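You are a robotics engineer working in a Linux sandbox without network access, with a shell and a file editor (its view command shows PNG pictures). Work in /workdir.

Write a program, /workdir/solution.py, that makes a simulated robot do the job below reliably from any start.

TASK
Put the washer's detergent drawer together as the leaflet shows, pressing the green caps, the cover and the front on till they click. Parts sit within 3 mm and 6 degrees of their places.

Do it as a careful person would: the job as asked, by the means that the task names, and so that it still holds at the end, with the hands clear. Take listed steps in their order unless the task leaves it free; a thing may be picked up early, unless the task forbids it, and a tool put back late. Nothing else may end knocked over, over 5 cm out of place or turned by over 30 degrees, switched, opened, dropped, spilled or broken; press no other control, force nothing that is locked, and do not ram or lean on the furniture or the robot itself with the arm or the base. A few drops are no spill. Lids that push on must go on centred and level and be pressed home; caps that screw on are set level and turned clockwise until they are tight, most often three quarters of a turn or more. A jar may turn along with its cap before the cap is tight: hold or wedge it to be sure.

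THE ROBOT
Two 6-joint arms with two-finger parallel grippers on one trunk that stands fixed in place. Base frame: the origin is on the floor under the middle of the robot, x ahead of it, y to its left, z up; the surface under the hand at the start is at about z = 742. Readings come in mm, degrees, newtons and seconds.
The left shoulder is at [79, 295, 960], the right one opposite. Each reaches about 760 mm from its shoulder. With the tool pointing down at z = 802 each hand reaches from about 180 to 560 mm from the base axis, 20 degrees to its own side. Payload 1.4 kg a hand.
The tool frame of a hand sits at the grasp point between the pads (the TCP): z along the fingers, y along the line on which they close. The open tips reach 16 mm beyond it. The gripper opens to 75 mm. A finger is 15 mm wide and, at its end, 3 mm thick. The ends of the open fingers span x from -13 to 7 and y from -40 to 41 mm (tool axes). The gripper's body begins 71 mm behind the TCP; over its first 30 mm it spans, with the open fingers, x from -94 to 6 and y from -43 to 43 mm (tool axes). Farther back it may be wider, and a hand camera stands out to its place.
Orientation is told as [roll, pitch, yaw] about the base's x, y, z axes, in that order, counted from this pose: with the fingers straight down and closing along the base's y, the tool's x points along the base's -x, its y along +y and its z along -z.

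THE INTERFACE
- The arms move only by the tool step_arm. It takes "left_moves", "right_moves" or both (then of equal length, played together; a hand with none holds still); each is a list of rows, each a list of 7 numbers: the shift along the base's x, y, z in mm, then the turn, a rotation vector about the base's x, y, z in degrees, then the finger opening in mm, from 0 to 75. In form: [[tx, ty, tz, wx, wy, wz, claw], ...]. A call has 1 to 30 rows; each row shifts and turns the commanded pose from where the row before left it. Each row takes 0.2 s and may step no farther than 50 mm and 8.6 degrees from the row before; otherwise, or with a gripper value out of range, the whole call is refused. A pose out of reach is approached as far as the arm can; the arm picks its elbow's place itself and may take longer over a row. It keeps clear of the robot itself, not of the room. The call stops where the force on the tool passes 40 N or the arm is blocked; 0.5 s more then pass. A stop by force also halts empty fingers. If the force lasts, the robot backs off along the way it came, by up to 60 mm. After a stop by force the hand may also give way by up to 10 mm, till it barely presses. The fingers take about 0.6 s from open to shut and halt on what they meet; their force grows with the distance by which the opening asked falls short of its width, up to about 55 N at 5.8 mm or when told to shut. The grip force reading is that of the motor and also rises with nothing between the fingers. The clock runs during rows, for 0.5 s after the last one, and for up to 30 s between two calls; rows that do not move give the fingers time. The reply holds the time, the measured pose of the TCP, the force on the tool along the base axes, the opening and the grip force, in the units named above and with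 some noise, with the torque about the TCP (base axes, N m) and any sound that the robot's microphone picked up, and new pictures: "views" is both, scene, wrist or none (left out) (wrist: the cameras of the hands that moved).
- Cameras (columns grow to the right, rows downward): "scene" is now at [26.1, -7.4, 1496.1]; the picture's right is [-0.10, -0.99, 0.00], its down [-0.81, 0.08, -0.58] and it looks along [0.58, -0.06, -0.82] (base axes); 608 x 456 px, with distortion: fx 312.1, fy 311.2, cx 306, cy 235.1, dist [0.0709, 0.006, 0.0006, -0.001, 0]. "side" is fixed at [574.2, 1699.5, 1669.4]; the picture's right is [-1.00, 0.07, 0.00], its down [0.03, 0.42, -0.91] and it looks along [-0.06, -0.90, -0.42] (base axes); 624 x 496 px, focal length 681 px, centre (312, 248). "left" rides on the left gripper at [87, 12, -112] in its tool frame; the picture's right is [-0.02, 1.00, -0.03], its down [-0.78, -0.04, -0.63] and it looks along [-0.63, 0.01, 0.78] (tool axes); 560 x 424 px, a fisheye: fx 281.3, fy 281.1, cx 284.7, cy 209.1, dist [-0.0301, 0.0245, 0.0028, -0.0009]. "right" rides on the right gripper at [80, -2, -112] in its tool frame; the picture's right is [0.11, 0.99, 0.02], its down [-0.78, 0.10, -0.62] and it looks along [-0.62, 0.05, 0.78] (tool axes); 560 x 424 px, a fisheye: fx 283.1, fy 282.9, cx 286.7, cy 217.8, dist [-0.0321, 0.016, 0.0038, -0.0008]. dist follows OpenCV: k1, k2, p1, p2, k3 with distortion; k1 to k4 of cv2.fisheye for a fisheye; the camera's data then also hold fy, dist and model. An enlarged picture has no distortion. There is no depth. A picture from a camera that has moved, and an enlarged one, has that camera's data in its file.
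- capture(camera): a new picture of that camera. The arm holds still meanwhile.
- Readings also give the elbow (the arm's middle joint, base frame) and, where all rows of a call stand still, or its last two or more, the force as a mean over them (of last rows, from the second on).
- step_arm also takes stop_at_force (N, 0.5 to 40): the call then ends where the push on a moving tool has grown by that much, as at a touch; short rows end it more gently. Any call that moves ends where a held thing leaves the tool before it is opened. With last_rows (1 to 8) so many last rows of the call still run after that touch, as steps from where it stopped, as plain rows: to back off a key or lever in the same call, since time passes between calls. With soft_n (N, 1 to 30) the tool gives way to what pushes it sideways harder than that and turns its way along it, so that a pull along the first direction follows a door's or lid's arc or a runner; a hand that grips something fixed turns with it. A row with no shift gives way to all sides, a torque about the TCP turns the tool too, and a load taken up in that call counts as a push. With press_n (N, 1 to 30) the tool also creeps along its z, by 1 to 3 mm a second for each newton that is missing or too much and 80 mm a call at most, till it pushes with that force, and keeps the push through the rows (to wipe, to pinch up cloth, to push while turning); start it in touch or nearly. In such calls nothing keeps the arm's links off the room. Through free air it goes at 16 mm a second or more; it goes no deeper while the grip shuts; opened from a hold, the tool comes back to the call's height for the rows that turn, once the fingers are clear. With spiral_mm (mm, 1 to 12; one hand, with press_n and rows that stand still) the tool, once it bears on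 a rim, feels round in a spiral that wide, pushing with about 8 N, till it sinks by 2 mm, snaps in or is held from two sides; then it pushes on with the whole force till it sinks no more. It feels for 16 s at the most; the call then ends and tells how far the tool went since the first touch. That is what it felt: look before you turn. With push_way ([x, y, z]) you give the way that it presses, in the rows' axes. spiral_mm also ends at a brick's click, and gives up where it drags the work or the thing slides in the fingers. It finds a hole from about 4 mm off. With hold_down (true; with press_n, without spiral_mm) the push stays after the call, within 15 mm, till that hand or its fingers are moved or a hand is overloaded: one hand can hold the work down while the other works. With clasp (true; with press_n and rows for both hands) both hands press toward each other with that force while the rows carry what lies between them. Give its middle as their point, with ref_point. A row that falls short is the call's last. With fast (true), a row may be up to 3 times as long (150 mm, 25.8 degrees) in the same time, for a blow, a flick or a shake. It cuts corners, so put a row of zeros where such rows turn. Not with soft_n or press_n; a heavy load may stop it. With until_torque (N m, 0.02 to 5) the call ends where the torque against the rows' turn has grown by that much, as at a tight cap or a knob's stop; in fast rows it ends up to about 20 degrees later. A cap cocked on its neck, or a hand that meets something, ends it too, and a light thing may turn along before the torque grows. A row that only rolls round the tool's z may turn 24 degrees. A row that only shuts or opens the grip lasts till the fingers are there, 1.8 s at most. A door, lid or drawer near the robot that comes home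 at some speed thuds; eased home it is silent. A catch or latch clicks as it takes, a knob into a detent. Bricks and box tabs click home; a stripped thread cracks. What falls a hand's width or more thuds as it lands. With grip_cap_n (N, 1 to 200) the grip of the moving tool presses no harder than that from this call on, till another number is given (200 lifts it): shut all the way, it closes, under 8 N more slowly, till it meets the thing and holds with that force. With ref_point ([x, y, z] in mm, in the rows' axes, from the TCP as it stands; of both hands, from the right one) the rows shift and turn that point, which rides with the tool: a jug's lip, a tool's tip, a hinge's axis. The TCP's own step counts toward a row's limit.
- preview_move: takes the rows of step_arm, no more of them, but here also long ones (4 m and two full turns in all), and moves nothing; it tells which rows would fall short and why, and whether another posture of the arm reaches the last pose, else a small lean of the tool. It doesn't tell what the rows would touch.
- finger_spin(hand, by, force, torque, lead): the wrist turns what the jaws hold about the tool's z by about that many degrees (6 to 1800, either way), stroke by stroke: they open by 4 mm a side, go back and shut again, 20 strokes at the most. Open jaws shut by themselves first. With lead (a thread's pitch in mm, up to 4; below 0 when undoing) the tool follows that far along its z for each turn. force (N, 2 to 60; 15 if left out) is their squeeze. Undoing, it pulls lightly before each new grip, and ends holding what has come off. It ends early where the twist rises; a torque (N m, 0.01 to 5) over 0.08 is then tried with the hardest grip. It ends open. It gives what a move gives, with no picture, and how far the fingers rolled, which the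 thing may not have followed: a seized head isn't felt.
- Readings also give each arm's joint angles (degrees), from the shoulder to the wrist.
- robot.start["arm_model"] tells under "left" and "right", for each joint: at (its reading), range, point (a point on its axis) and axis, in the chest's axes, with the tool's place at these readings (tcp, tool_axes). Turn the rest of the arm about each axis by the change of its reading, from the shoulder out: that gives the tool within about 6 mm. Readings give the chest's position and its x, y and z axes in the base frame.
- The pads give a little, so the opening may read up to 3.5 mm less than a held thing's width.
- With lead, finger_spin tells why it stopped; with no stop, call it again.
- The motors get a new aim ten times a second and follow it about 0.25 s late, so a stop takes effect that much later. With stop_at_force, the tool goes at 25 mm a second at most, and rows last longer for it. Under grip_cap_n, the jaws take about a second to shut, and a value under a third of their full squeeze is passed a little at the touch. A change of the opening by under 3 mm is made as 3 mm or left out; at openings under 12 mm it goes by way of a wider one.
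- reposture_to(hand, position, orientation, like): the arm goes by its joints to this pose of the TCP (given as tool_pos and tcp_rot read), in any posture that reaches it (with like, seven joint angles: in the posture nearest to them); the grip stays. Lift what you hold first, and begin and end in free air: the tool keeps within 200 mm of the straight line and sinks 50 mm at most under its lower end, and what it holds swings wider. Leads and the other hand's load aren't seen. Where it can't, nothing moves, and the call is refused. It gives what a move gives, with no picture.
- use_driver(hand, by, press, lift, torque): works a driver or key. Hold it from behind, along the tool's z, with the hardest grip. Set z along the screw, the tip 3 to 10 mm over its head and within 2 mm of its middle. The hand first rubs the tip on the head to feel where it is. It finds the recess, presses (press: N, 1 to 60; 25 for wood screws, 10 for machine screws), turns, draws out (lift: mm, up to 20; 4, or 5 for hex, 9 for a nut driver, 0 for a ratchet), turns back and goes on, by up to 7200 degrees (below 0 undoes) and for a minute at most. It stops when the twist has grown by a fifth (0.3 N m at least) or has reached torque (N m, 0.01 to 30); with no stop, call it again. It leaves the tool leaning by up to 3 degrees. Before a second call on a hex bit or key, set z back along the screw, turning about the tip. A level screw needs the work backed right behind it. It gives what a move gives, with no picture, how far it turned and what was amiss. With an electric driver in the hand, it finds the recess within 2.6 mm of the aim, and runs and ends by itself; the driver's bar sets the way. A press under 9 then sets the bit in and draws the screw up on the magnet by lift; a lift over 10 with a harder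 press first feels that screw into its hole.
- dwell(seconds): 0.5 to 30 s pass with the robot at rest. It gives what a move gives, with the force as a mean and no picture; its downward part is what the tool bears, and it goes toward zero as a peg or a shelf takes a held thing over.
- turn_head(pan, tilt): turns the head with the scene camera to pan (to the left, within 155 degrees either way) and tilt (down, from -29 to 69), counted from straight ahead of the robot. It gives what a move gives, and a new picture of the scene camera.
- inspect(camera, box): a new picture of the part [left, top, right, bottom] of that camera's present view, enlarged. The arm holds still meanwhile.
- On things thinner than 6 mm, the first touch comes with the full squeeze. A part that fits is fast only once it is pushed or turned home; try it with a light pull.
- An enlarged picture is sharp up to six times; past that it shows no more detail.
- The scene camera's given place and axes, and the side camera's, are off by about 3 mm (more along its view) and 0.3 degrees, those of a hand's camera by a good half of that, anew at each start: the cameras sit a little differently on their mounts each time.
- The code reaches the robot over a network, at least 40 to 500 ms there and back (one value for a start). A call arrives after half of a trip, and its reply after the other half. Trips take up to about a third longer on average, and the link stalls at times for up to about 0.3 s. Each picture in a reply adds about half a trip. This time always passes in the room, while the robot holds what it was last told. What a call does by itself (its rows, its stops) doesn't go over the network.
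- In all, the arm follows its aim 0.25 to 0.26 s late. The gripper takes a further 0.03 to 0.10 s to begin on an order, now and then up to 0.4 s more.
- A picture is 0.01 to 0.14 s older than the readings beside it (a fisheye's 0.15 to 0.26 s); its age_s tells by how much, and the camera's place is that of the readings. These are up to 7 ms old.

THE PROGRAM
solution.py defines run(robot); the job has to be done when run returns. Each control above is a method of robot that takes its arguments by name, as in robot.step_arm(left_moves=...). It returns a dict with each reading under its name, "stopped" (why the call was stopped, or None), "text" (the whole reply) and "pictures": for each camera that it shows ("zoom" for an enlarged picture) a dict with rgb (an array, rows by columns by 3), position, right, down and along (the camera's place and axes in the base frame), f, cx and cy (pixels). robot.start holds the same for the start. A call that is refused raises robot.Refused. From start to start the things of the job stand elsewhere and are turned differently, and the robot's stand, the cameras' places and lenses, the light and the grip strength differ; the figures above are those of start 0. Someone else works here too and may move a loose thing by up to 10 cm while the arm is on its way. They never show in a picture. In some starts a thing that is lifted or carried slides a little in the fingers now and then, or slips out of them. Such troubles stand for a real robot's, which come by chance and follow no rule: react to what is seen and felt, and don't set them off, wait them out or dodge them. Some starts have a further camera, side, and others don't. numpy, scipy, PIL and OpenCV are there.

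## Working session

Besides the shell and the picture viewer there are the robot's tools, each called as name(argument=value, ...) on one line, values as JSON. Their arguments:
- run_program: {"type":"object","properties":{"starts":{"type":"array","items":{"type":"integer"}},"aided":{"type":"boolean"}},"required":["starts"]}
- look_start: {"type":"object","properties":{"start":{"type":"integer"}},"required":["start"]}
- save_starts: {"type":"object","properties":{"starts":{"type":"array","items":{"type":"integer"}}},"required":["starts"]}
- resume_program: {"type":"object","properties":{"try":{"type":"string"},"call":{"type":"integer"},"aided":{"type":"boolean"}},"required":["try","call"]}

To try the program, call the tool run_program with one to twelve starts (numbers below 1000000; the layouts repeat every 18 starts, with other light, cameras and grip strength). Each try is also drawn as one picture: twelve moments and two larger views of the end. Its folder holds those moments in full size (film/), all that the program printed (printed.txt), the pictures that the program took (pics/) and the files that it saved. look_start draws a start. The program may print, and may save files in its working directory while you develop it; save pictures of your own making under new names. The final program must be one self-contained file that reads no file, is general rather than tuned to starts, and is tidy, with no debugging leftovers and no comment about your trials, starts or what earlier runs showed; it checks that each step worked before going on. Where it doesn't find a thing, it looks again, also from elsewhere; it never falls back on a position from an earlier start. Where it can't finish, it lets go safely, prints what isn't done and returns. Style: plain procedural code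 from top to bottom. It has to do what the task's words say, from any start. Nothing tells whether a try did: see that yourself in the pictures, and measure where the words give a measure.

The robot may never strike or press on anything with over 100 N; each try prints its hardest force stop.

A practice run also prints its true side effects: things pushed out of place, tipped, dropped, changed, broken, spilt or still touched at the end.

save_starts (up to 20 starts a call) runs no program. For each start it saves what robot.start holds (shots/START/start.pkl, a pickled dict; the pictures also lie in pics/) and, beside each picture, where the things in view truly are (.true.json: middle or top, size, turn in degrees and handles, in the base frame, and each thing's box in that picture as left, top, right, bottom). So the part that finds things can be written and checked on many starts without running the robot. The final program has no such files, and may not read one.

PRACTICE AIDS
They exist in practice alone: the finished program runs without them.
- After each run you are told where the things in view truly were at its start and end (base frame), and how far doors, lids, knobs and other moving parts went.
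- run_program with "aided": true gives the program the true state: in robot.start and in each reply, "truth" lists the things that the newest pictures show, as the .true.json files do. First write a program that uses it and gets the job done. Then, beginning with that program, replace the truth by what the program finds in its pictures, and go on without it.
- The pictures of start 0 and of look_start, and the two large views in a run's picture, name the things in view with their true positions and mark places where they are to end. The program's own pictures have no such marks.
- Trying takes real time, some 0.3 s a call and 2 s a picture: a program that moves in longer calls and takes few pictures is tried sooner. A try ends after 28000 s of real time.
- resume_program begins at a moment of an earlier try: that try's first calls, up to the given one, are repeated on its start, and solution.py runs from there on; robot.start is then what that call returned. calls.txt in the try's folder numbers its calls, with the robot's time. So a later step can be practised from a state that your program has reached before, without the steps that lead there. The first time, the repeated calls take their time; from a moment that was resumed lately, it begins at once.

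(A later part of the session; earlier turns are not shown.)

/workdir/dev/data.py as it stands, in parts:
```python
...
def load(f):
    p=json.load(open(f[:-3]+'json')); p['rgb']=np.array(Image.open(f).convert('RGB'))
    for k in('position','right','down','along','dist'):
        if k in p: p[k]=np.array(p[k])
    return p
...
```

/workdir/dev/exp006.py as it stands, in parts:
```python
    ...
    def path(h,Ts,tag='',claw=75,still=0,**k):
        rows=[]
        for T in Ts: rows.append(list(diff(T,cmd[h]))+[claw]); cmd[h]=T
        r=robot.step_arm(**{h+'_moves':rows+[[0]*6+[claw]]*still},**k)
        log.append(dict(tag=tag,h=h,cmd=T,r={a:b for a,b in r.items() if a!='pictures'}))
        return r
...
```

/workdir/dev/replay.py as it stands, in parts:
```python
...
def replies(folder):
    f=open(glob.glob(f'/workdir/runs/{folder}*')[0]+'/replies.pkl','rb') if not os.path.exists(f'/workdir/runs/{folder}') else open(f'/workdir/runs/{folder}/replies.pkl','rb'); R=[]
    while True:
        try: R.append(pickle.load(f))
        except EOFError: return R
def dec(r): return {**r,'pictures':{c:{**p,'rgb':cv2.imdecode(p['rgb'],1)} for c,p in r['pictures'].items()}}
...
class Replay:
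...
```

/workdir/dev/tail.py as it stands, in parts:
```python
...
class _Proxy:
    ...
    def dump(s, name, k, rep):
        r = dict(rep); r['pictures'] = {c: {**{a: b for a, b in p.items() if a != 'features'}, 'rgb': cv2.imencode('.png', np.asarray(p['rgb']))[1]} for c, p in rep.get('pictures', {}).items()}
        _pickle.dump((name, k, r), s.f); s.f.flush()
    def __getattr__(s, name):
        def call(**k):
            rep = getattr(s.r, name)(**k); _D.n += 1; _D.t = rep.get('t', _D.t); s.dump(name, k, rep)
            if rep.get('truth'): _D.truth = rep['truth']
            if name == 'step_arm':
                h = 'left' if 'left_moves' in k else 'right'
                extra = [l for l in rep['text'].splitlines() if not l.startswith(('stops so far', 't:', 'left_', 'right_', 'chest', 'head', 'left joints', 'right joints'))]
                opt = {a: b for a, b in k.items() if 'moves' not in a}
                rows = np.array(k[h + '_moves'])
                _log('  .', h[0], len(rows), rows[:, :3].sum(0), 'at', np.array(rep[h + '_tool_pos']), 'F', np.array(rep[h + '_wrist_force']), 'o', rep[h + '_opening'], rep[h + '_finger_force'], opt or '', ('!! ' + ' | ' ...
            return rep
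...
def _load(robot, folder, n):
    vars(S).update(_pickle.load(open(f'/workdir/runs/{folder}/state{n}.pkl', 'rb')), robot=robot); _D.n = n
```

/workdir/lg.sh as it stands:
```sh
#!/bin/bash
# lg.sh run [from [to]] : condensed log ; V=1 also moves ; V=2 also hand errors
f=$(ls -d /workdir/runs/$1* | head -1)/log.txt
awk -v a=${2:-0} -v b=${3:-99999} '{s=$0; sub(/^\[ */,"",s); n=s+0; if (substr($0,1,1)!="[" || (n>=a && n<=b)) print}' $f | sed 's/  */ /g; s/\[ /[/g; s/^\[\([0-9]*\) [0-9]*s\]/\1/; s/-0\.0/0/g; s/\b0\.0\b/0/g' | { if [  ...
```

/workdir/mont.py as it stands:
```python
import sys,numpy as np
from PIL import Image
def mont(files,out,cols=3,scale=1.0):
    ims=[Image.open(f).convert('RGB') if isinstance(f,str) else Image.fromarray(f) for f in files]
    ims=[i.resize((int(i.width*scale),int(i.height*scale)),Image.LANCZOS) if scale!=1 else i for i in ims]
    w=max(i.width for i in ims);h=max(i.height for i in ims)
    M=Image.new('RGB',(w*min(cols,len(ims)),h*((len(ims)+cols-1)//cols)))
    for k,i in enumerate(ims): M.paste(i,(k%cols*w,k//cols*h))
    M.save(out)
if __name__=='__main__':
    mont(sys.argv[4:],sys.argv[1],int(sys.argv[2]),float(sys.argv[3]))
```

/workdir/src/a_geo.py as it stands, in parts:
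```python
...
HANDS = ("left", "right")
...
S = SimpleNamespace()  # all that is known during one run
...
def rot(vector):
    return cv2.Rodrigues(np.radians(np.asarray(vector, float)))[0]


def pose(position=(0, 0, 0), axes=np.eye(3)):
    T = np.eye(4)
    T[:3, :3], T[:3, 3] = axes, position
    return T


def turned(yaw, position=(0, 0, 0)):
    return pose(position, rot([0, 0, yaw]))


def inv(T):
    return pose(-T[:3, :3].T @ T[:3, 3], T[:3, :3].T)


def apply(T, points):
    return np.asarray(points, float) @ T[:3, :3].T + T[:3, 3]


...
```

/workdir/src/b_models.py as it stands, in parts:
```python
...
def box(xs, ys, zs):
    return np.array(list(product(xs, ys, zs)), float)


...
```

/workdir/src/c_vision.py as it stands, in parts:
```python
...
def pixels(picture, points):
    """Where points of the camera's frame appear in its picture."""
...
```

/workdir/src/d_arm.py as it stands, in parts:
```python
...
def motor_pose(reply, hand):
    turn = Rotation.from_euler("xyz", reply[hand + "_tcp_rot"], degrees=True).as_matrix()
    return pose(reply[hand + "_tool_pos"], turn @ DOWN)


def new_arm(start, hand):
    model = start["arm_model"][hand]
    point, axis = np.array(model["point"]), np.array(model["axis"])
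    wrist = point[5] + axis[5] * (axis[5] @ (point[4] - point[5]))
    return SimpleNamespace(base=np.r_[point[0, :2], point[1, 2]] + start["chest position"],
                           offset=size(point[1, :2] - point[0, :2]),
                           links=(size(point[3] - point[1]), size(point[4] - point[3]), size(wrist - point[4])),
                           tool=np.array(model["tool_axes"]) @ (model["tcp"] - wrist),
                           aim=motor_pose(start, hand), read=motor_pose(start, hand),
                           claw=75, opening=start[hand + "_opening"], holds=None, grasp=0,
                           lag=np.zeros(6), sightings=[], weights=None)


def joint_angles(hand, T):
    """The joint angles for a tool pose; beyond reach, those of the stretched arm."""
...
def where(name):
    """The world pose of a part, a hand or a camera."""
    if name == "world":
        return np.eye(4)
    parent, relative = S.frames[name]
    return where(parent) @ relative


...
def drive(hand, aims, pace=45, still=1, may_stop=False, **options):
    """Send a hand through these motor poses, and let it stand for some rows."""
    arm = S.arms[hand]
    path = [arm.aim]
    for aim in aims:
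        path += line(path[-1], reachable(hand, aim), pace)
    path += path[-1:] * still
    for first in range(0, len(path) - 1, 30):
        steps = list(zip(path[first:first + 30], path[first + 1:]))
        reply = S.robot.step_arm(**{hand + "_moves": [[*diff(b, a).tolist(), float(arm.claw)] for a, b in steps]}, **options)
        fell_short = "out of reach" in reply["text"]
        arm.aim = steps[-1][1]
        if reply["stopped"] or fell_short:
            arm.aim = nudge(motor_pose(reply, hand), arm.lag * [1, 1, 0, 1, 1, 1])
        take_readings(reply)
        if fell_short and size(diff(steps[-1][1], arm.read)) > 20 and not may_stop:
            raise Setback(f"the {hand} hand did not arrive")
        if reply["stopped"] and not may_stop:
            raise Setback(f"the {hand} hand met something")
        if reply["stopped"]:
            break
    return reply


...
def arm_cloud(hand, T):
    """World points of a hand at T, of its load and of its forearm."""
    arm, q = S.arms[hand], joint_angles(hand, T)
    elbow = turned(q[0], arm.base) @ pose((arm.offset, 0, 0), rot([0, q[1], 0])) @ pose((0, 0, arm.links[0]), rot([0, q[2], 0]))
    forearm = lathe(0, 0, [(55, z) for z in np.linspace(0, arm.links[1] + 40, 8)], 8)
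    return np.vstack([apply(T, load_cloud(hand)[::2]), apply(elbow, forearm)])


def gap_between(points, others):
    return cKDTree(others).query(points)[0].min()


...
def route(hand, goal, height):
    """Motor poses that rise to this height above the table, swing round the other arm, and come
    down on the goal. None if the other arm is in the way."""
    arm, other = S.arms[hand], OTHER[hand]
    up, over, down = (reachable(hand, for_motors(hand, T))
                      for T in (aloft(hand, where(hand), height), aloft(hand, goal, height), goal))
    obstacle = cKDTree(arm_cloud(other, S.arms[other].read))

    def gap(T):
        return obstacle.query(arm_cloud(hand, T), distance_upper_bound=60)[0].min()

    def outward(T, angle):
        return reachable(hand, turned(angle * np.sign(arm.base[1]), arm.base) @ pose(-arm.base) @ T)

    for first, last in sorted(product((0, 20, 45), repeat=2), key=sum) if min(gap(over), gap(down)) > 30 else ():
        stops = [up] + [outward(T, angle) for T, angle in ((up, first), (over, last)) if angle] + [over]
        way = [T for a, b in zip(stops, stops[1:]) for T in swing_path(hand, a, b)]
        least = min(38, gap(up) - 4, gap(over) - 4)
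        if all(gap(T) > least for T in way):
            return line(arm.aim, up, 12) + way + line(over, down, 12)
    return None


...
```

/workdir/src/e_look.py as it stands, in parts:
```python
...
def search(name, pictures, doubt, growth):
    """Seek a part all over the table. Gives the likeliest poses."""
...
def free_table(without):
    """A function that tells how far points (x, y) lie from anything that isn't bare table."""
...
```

View /workdir/runs/018_start35/o168_bleachcup.jpg

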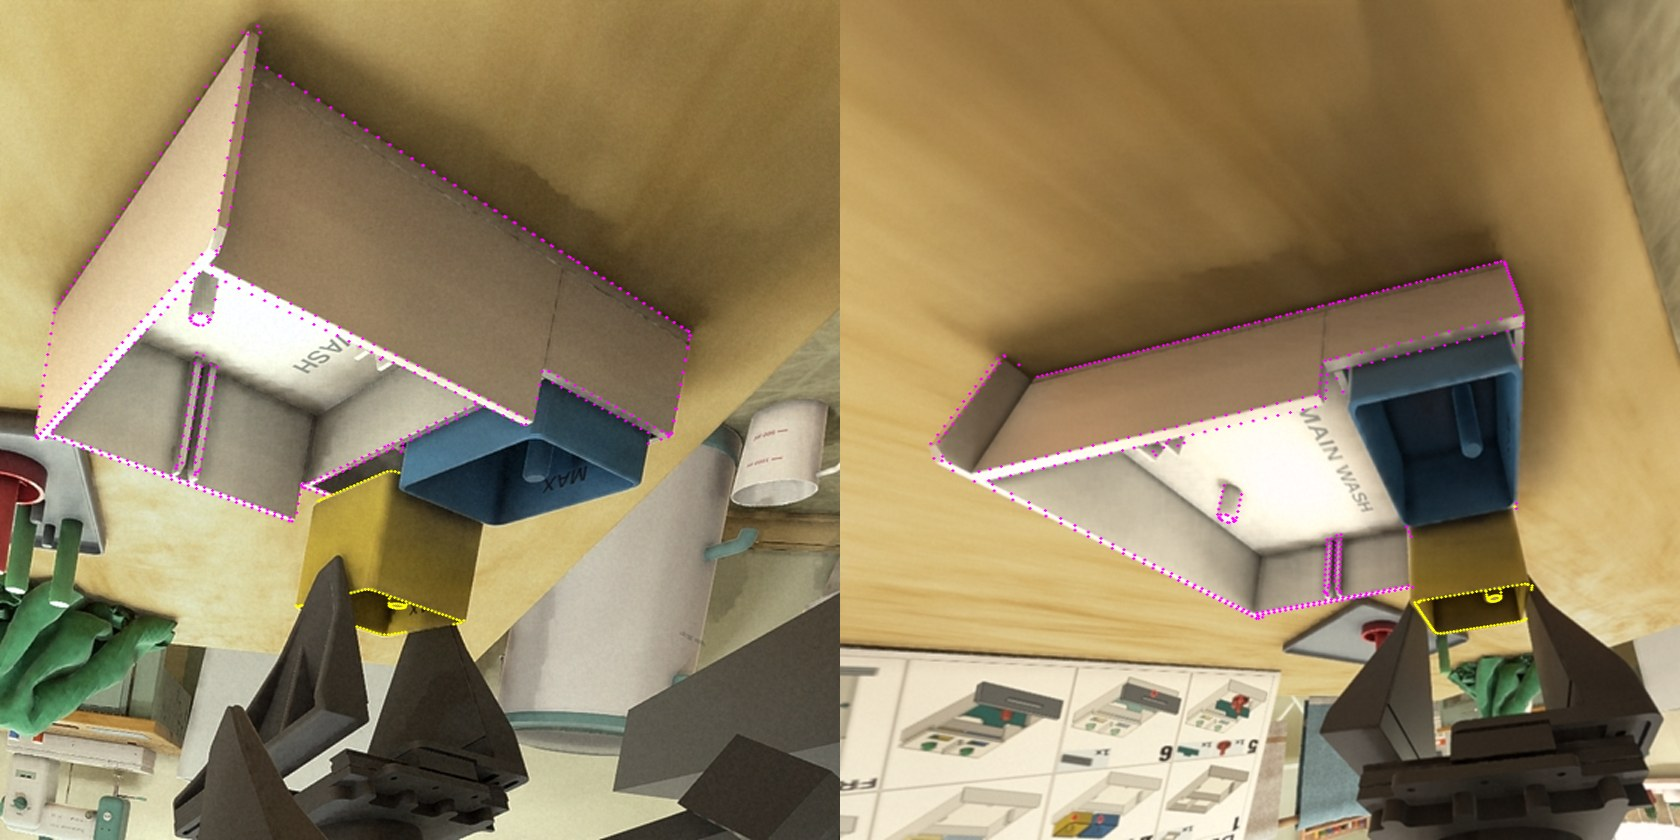

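View /workdir/runs/018_start38/o110_bleachcup.jpg

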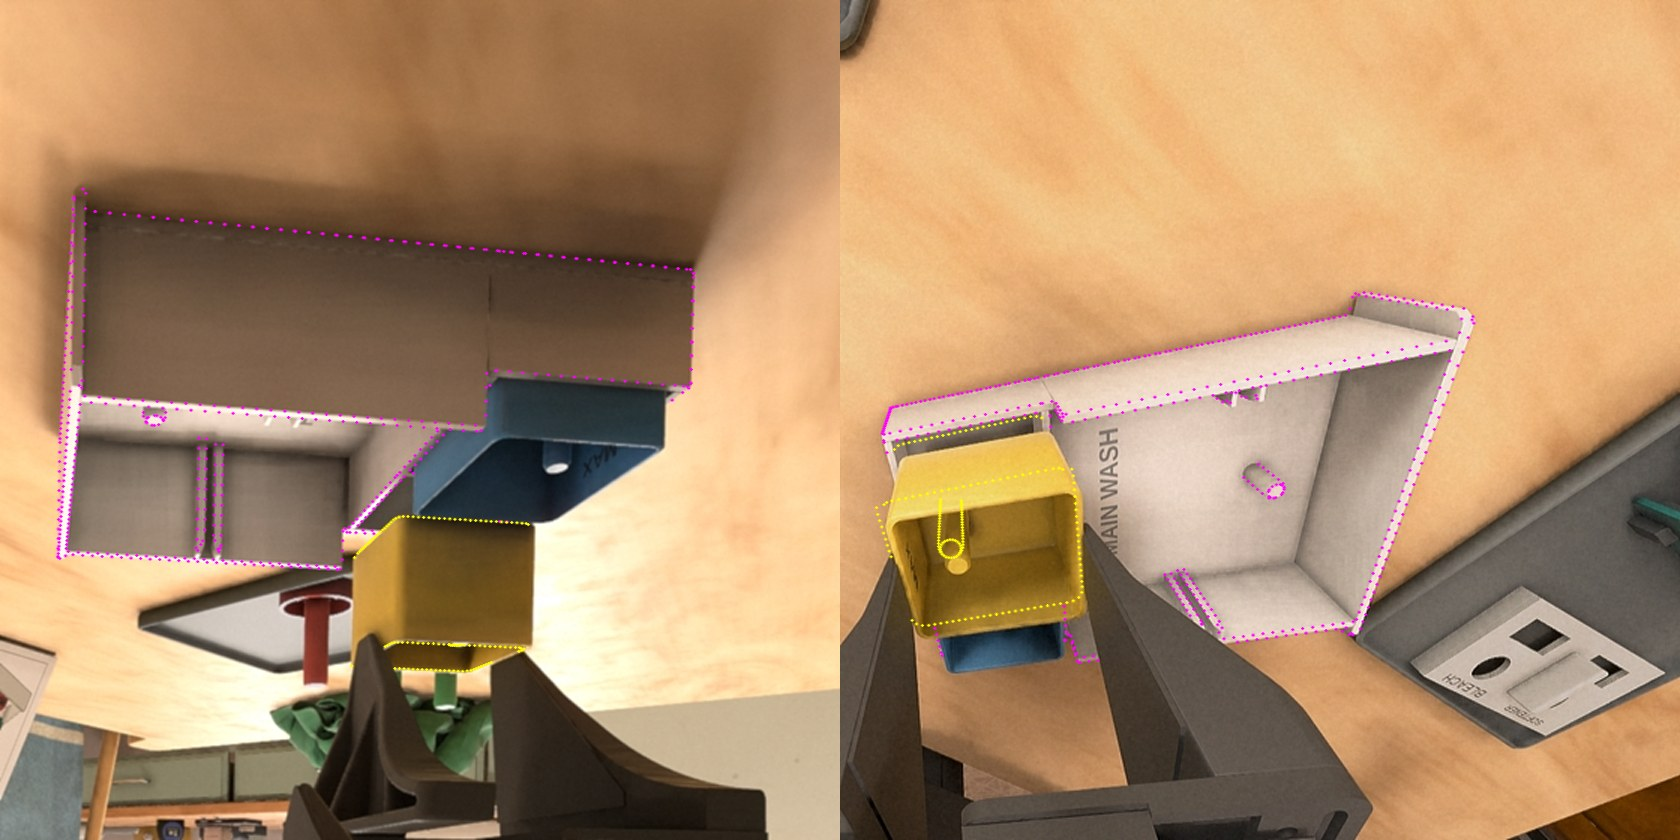

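```bash
cd /workdir && cat > dev/t_coll.py <<'EOF'
from replay import *
import re
rows=[]
for f in sorted(glob.glob('/workdir/runs/0*/replies.pkl')):
    fo=f.split('/')[-2]
    if fo<'017' : continue
    R=replies(fo)
    if 'arm_model' in R[0][2]: S.arms={h:new_arm(R[0][2],h) for h in HANDS}
    for i,(n,k,r) in enumerate(R):
        if n!='step_arm': continue
        ev='other' if 'other arm' in r['text'] else 'body' if "robot's body" in r['text'] else ''
        rows.append((fo,i,ev,'left' if 'left_moves' in k else 'right',{h:motor_pose(r,h) for h in HANDS}))
pickle.dump((rows,S.arms),open('/tmp/coll.pkl','wb'))
a=S.arms['left']; print(a.base,a.offset,a.links,a.tool)
def skel(h,T):
    arm=S.arms[h]; q=joint_angles(h,T)
    sh=turned(q[0],arm.base)@pose((arm.offset,0,0),rot([0,q[1],0])); el=sh@pose((0,0,arm.links[0]),rot([0,q[2],0])); w1=apply(el,(0,0,arm.links[1])); w2=apply(T,-arm.tool)
    L=lambda a,b: np.linspace(a,b,20)
    return dict(up=L(sh[:3,3],el[:3,3]),fore=L(el[:3,3],w1),wr=L(w1,w2),body=L(w2,apply(T,(-44,0,-75))),fing=L(apply(T,(-44,0,-75)),T[:3,3]),cam=apply(T,[(85,0,-115)]))
def dist(P):
    A,B=skel('left',P['left']),skel('right',P['right'])
    return {(a,b):gap_between(A[a],B[b]) for a in A for b in B}
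D=[dist(r[4]) for r in rows]
last=None
for r,d in zip(rows,D):
    if r[2]=='other':
        s=[(k,round(v)) for k,v in sorted(d.items(),key=lambda kv:kv[1])[:5]]
        if s[0]!=last: print(r[:2],' '.join(f'{a}-{b}:{v}' for (a,b),v in s),'cloud',round(gap_between(arm_cloud('left',r[4]['left']),arm_cloud('right',r[4]['right']))))
        last=s[0]
    if r[2]=='body':
        s={k:v[-1].round().tolist() for k,v in skel(r[3],r[4][r[3]]).items()}
        if str(s)[:20]!=last: print(r[:2],'BODY',s)
        last=str(s)[:20]
keys={tuple(sorted(k)) for k in D[0]}
print({'-'.join(k):round(min(min(d[k],d[k[::-1]]) for r,d in zip(rows,D) if not r[2])) for k in sorted(keys)})
EOF
cd dev; python3 t_coll.py | cut -c1-330 | tail -22; cd ..; ./lg.sh 018_start34 28 72 | grep "plan_bench\|CONFIRM\|SETB" | cut -c1-170; ./lg.sh 018_start38 20 72 | grep "plan_bench"
```

```text
[ 60.0 300.0 960.0] 19.990497742677654 (264.01494275892793, 252.1591759187042, 74.0187390981329) [ 44.0   0.0 166.3]
('017_start30', 506) BODY {'up': [-16.0, 233.0, 1194.0], 'fore': [144.0, 374.0, 1060.0], 'wr': [136.0, 367.0, 987.0], 'body': [156.0, 328.0, 907.0], 'fing': [213.0, 285.0, 856.0], 'cam': [264.0, 313.0, 987.0]}
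('017_start30', 507) BODY {'up': [-16.0, 232.0, 1194.0], 'fore': [144.0, 374.0, 1060.0], 'wr': [136.0, 368.0, 987.0], 'body': [156.0, 329.0, 907.0], 'fing': [213.0, 286.0, 856.0], 'cam': [264.0, 314.0, 987.0]}
('017_start30', 508) BODY {'up': [-17.0, 232.0, 1194.0], 'fore': [143.0, 374.0, 1060.0], 'wr': [136.0, 367.0, 987.0], 'body': [156.0, 329.0, 907.0], 'fing': [212.0, 286.0, 856.0], 'cam': [264.0, 314.0, 987.0]}
('017_start30', 509) BODY {'up': [-16.0, 232.0, 1194.0], 'fore': [143.0, 374.0, 1060.0], 'wr': [136.0, 368.0, 987.0], 'body': [156.0, 329.0, 907.0], 'fing': [213.0, 286.0, 856.0], 'cam': [264.0, 313.0, 987.0]}
('017_start32', 203) fing-body:155 fing-fing:156 fing-wr:168 body-wr:172 body-body:172 cloud 42
('017_start32', 215) fing-body:158 fing-fing:161 fing-wr:165 body-wr:173 body-body:175 cloud 55
('017_start32', 286) body-fing:161 fing-fing:164 wr-fing:168 wr-body:173 body-body:175 cloud 56
('018_start30', 194) fing-body:170 fing-fing:170 fing-wr:181 body-body:182 body-wr:182 cloud 54
('018_start33', 191) fing-fing:167 fing-body:168 fing-wr:180 body-body:182 body-wr:182 cloud 51
('018_start34', 91) BODY {'up': [111.0, 148.0, 1184.0], 'fore': [184.0, -71.0, 1085.0], 'wr': [186.0, -75.0, 1011.0], 'body': [185.0, -81.0, 920.0], 'fing': [214.0, -55.0, 842.0], 'cam': [275.0, 13.0, 952.0]}
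('018_start36', 249) fing-fing:155 fing-body:156 fing-wr:170 body-wr:175 body-body:175 cloud 39
('018_start38', 198) body-fing:125 fing-fing:125 wr-fing:140 wr-body:143 body-body:143 cloud 37
('018_start38', 201) body-fing:124 fing-fing:125 wr-fing:139 wr-body:143 body-body:143 cloud 36
{'body-body': 142, 'body-cam': 99, 'body-fing': 106, 'body-fore': 159, 'body-up': 191, 'body-wr': 145, 'cam-cam': 196, 'cam-fing': 86, 'cam-fore': 194, 'cam-up': 197, 'cam-wr': 174, 'fing-fing': 106, 'fing-fore': 152, 'fing-up': 216, 'fing-wr': 140, 'fore-fore': 179, 'fore-up': 179, 'fore-wr': 179, 'up-up': 399, 'up-wr': 179, 'w
28 CONFIRM second cap [0.89, 0.6, 0.56, 0.56, 0.55] [0.88, 0.88] [484.6 279.2 733.8 0.1 0.1 0.5] 0.982 o028_secondcap.jpg (0.1s)
29 CONFIRM cover [0.88, 0.88, 0.69, 0.61, 0.54] [0.93, 0.66, 0.93, 0.66] [450.5 -343.4 736.4 -0.2 0.2 107.8] 0.982 o029_cover.jpg (0.3s)
30 CONFIRM sieve [0.92, 0.92, 0.92, 0.49, 0.47] [0.94, 0.94] [475.2 175.5 736.8 0.1 -0.1 0.3] 0.982 o030_sieve.jpg (0.2s)
31 CONFIRM gate [0.9, 0.9, 0.9, 0.9, 0.89] [0.91, 0.91] [521.2 -350.1 733.3 -0.1 0 105.2] 0.982 o031_gate.jpg (0.1s)
32 CONFIRM front [0.84, 0.68, 0.67, 0.67, 0.62] [0.85, 0.44, 0.85, 0.44] [566.2 -336.6 735.3 -0.1 0 -74.8] 0.982 o032_front.jpg (0.2s)
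33 plan_bench right cost 73 lean 0 w 3 pick 2/23 put 0/13 end [310.0 -90.0 731.9 0 0 45.0] (1.2s)
55 CONFIRM shell [] [0.38, 0.45, 0.39, 0.45] [320.5 -98.9 733.3 -0.4 0.3 -133.8] 0.982 o055_shell.jpg (0.4s)
59 CONFIRM shell [0.9, 0.59, 0.51, 0.51, 0.5] [0.87, 0.46, 0.87, 0.46] [283.2 -63.1 732.4 -0.1 -0.1 46.1] 0.982 o059_shell.jpg (0.4s)
66 SETBACK pick the softener cup is not where it was expected
70 CONFIRM shell [] [0.87, 0.46, 0.87, 0.46] [283.2 -63.1 732.4 -0.2 -0.1 46.1] 0.982 o070_shell.jpg (0.4s)
71 CONFIRM softener cup [] [0.94, 0.68, 0.74, 0.68, 0.94, 0.68, 0.74, 0.68] [539.6 159.2 736.0 0.1 0.1 72.3] 0.982 o071_softenercup.jpg (0.5s)
36 plan_bench left cost 21 lean 7 w 3 pick 7/23 put 2/13 end [340.0 45.0 751.1 0 0 45.0] (1.3s)
```

View /workdir/runs/018_start38/film.png

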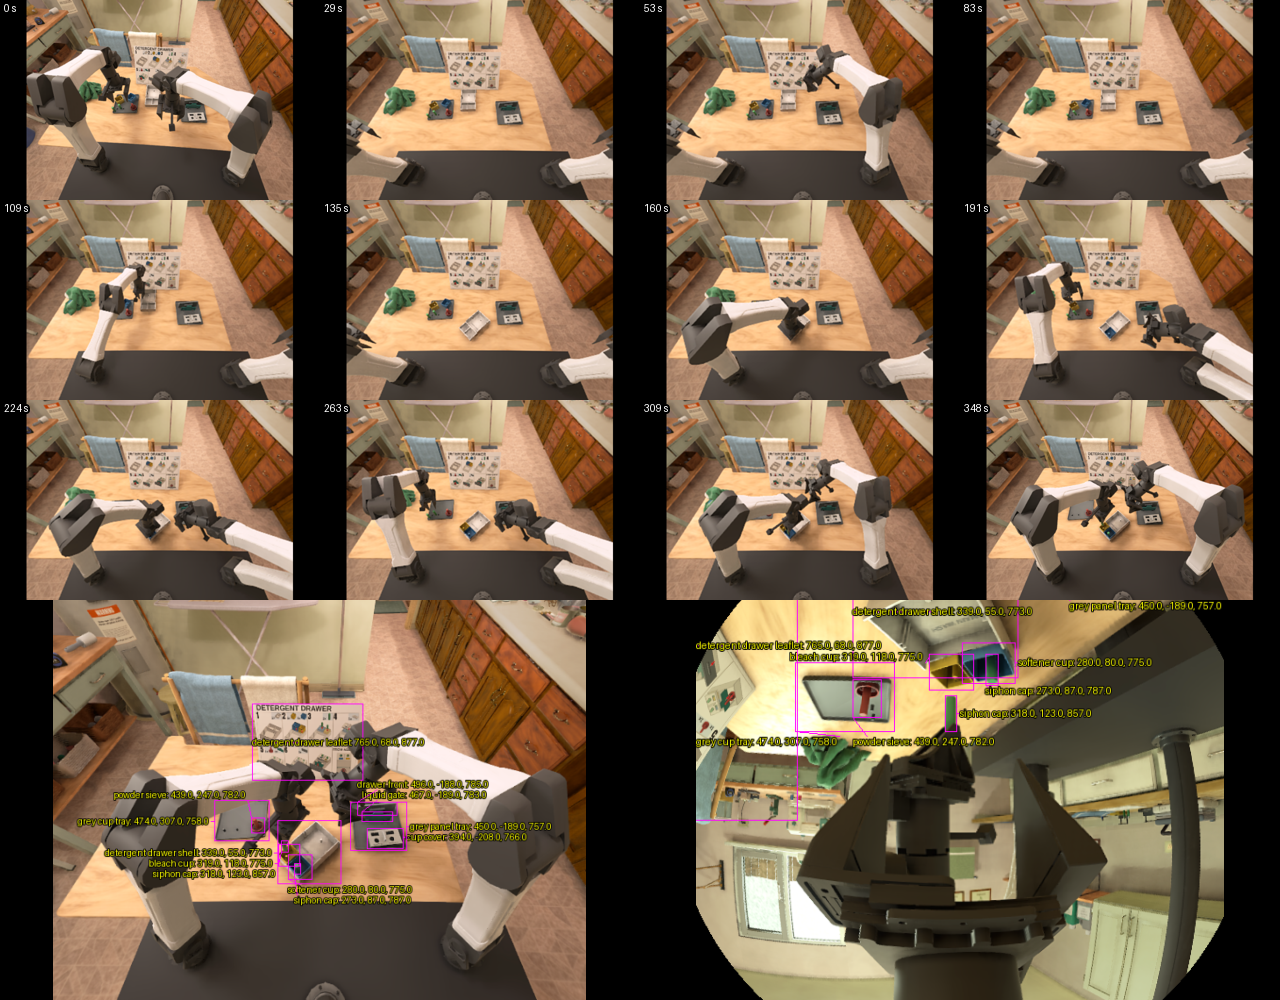

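```bash
cd /workdir && V=2 ./lg.sh 018_start34 9 80 | grep "t moved\|REG\|pick" | cut -c1-150; cat > dev/t_free.py <<'EOF'
from replay import *
from mont import mont
import re
ims=[]
for fo in sys.argv[1:]:
  for d in sorted(glob.glob(f'/workdir/runs/{fo}*')):
    fo=os.path.basename(d); m=re.search(r'\[ *(\d+) +\d+s\] +> move_shell',open(d+'/log.txt').read())
    if not m: continue
    n=int(m.group(1)); X._load(Replay(fo,n),fo,n)
    if not hasattr(S,'trays'): S.trays=[]
    f=free_table('shell'); pic=dec(S.robot.R[n+1][2])['pictures']['zoom']; im=pic['rgb'].copy()
    g=box(range(171,620,4),range(-349,350,4),[S.table]); uv=pixels(pic,apply(inv(where('scene camera')),g))
    for p,(u,v) in zip(g,uv):
        if f(p)==0: cv2.circle(im,(int(u),int(v)),1,(255,0,255),-1)
    ims.append(im)
mont(ims,'/tmp/a.png',4,.7)
EOF
cd dev; python3 t_free.py 018; python3 - <<'EOF'
from replay import *
rows,S.arms=pickle.load(open('/tmp/coll.pkl','rb'))
o=sorted((round(np.linalg.norm(arm_cloud(r[3],r[4][r[3]])[:,:2],axis=1).min()),r[0],r[1],r[2]) for r in rows)
seen=set()
for x in o:
    if (x[1],x[3]) not in seen and x[0]<150: print(x); seen.add((x[1],x[3]))
EOF
```

```text
11 REG ['right'] {'shell': 0.86} (0.3s)
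11 right moved [28.3 -43.7 2.4 -3.7 0.8 -0.8] err [28.3 -43.7 2.4 -3.7 0.8 -0.8]
14 REG ['left'] {'shell': 0.87} (1.2s)
14 left moved [25.0 -36.9 -1.7 2.8 1.9 1.4] err [25.0 -36.9 -1.7 2.8 1.9 1.4]
16 REG ['left', 'right'] {'shell': 0.87, 'right': 0.94} (0.4s)
16 left moved [1.0 2.0 2.6 0.1 0 -0.3] err [26.0 -35.0 0.9 2.9 1.9 1.0]
16 right moved [-1.7 -0.9 2.4 -0.2 -0.2 0.7] err [26.6 -44.6 4.8 -3.9 0.6 -0.2] mount [0 0 0 0 0 0]
18 REG ['left', 'right'] {'shell': 0.87} (0.4s)
18 left moved [0 0 -0.1 0 0 0] err [31.4 -35.5 -8.0 2.8 1.9 1.0]
18 right moved [0 0 0 0 0 0] err [32.0 -45.2 -4.1 -3.8 0.6 -0.2]
33 plan_bench right cost 73 lean 0 w 3 pick 2/23 put 0/13 end [310.0 -90.0 731.9 0 0 45.0] (1.2s)
33 PLAN right cost 73 lean 0 w 3 pick 2/23 put 0/13 end [310.0 -90.0 731.9 0 0 45.0]
33 > pick shell
36 REG ['right'] {'shell': 0.9} (0.2s)
36 right moved [3.1 -9.3 0.1 -0.9 0.5 0] err [33.1 -45.9 -2.5 -4.3 0.1 -0.2]
38 REG ['right'] {'shell': 0.91} (0.2s)
38 right moved [0.1 -0.5 0.6 0.2 -0.1 0.1] err [33.9 -46.1 -2.0 -4.2 -0.1 -0.2]
46 REG ['right'] {'shell': 0.9} (0.2s)
46 right moved [0 0 0 0 0 0] err [33.7 -45.7 -1.9 -4.1 -0.1 -0.1]
59 PLAN left cost 5 lean 0 w 53 pick 2/73 put 3/63 end [223.3 -39.6 735.1 -0.1 -0.1 46.1]
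59 > pick softener cup
62 REG ['left'] {'softener cup': 0} (0.7s)
62 left moved [0 0 0 0 0 0] err [25.5 -27.2 -8.5 4.5 -1.5 1.5]
63 REG ['left'] {'softener cup': 0.51} (0.7s)
63 left moved [12.6 22.0 30.1 3.1 -4.1 2.1] err [38.1 -5.1 21.6 7.5 -5.6 3.7]
65 REG ['left'] {'softener cup': 0} (0.5s)
65 left moved [0 0 0 0 0 0] err [37.7 -6.5 18.0 7.7 -5.3 3.1]
66 REG ['left'] {'softener cup': 0} (1.0s)
66 left moved [0 0 0 0 0 0] err [37.7 -6.5 18.0 7.7 -5.3 3.1]
66 SETBACK pick the softener cup is not where it was expected
71 PLAN left cost 5 lean 0 w 53 pick 2/73 put 3/63 end [223.4 -39.6 735.1 -0.2 -0.1 46.1]
71 > pick softener cup
74 REG ['left'] {'softener cup': 0.88} (0.2s)
74 left moved [-1.5 10.2 -1.5 2.4 2.4 0] err [-1.5 10.2 -1.5 2.4 2.4 0]
76 REG ['left'] {'softener cup': 0.89} (0.1s)
76 left moved [0.1 -0.4 -0.5 0.2 0 0] err [-1.6 10.0 -2.2 2.5 2.3 0]
(98, '018_start34', 86, '')
(98, '018_start34', 91, 'body')
(140, '018_start30', 193, '')
(140, '018_start39', 205, '')
(143, '018_start31', 318, '')
```

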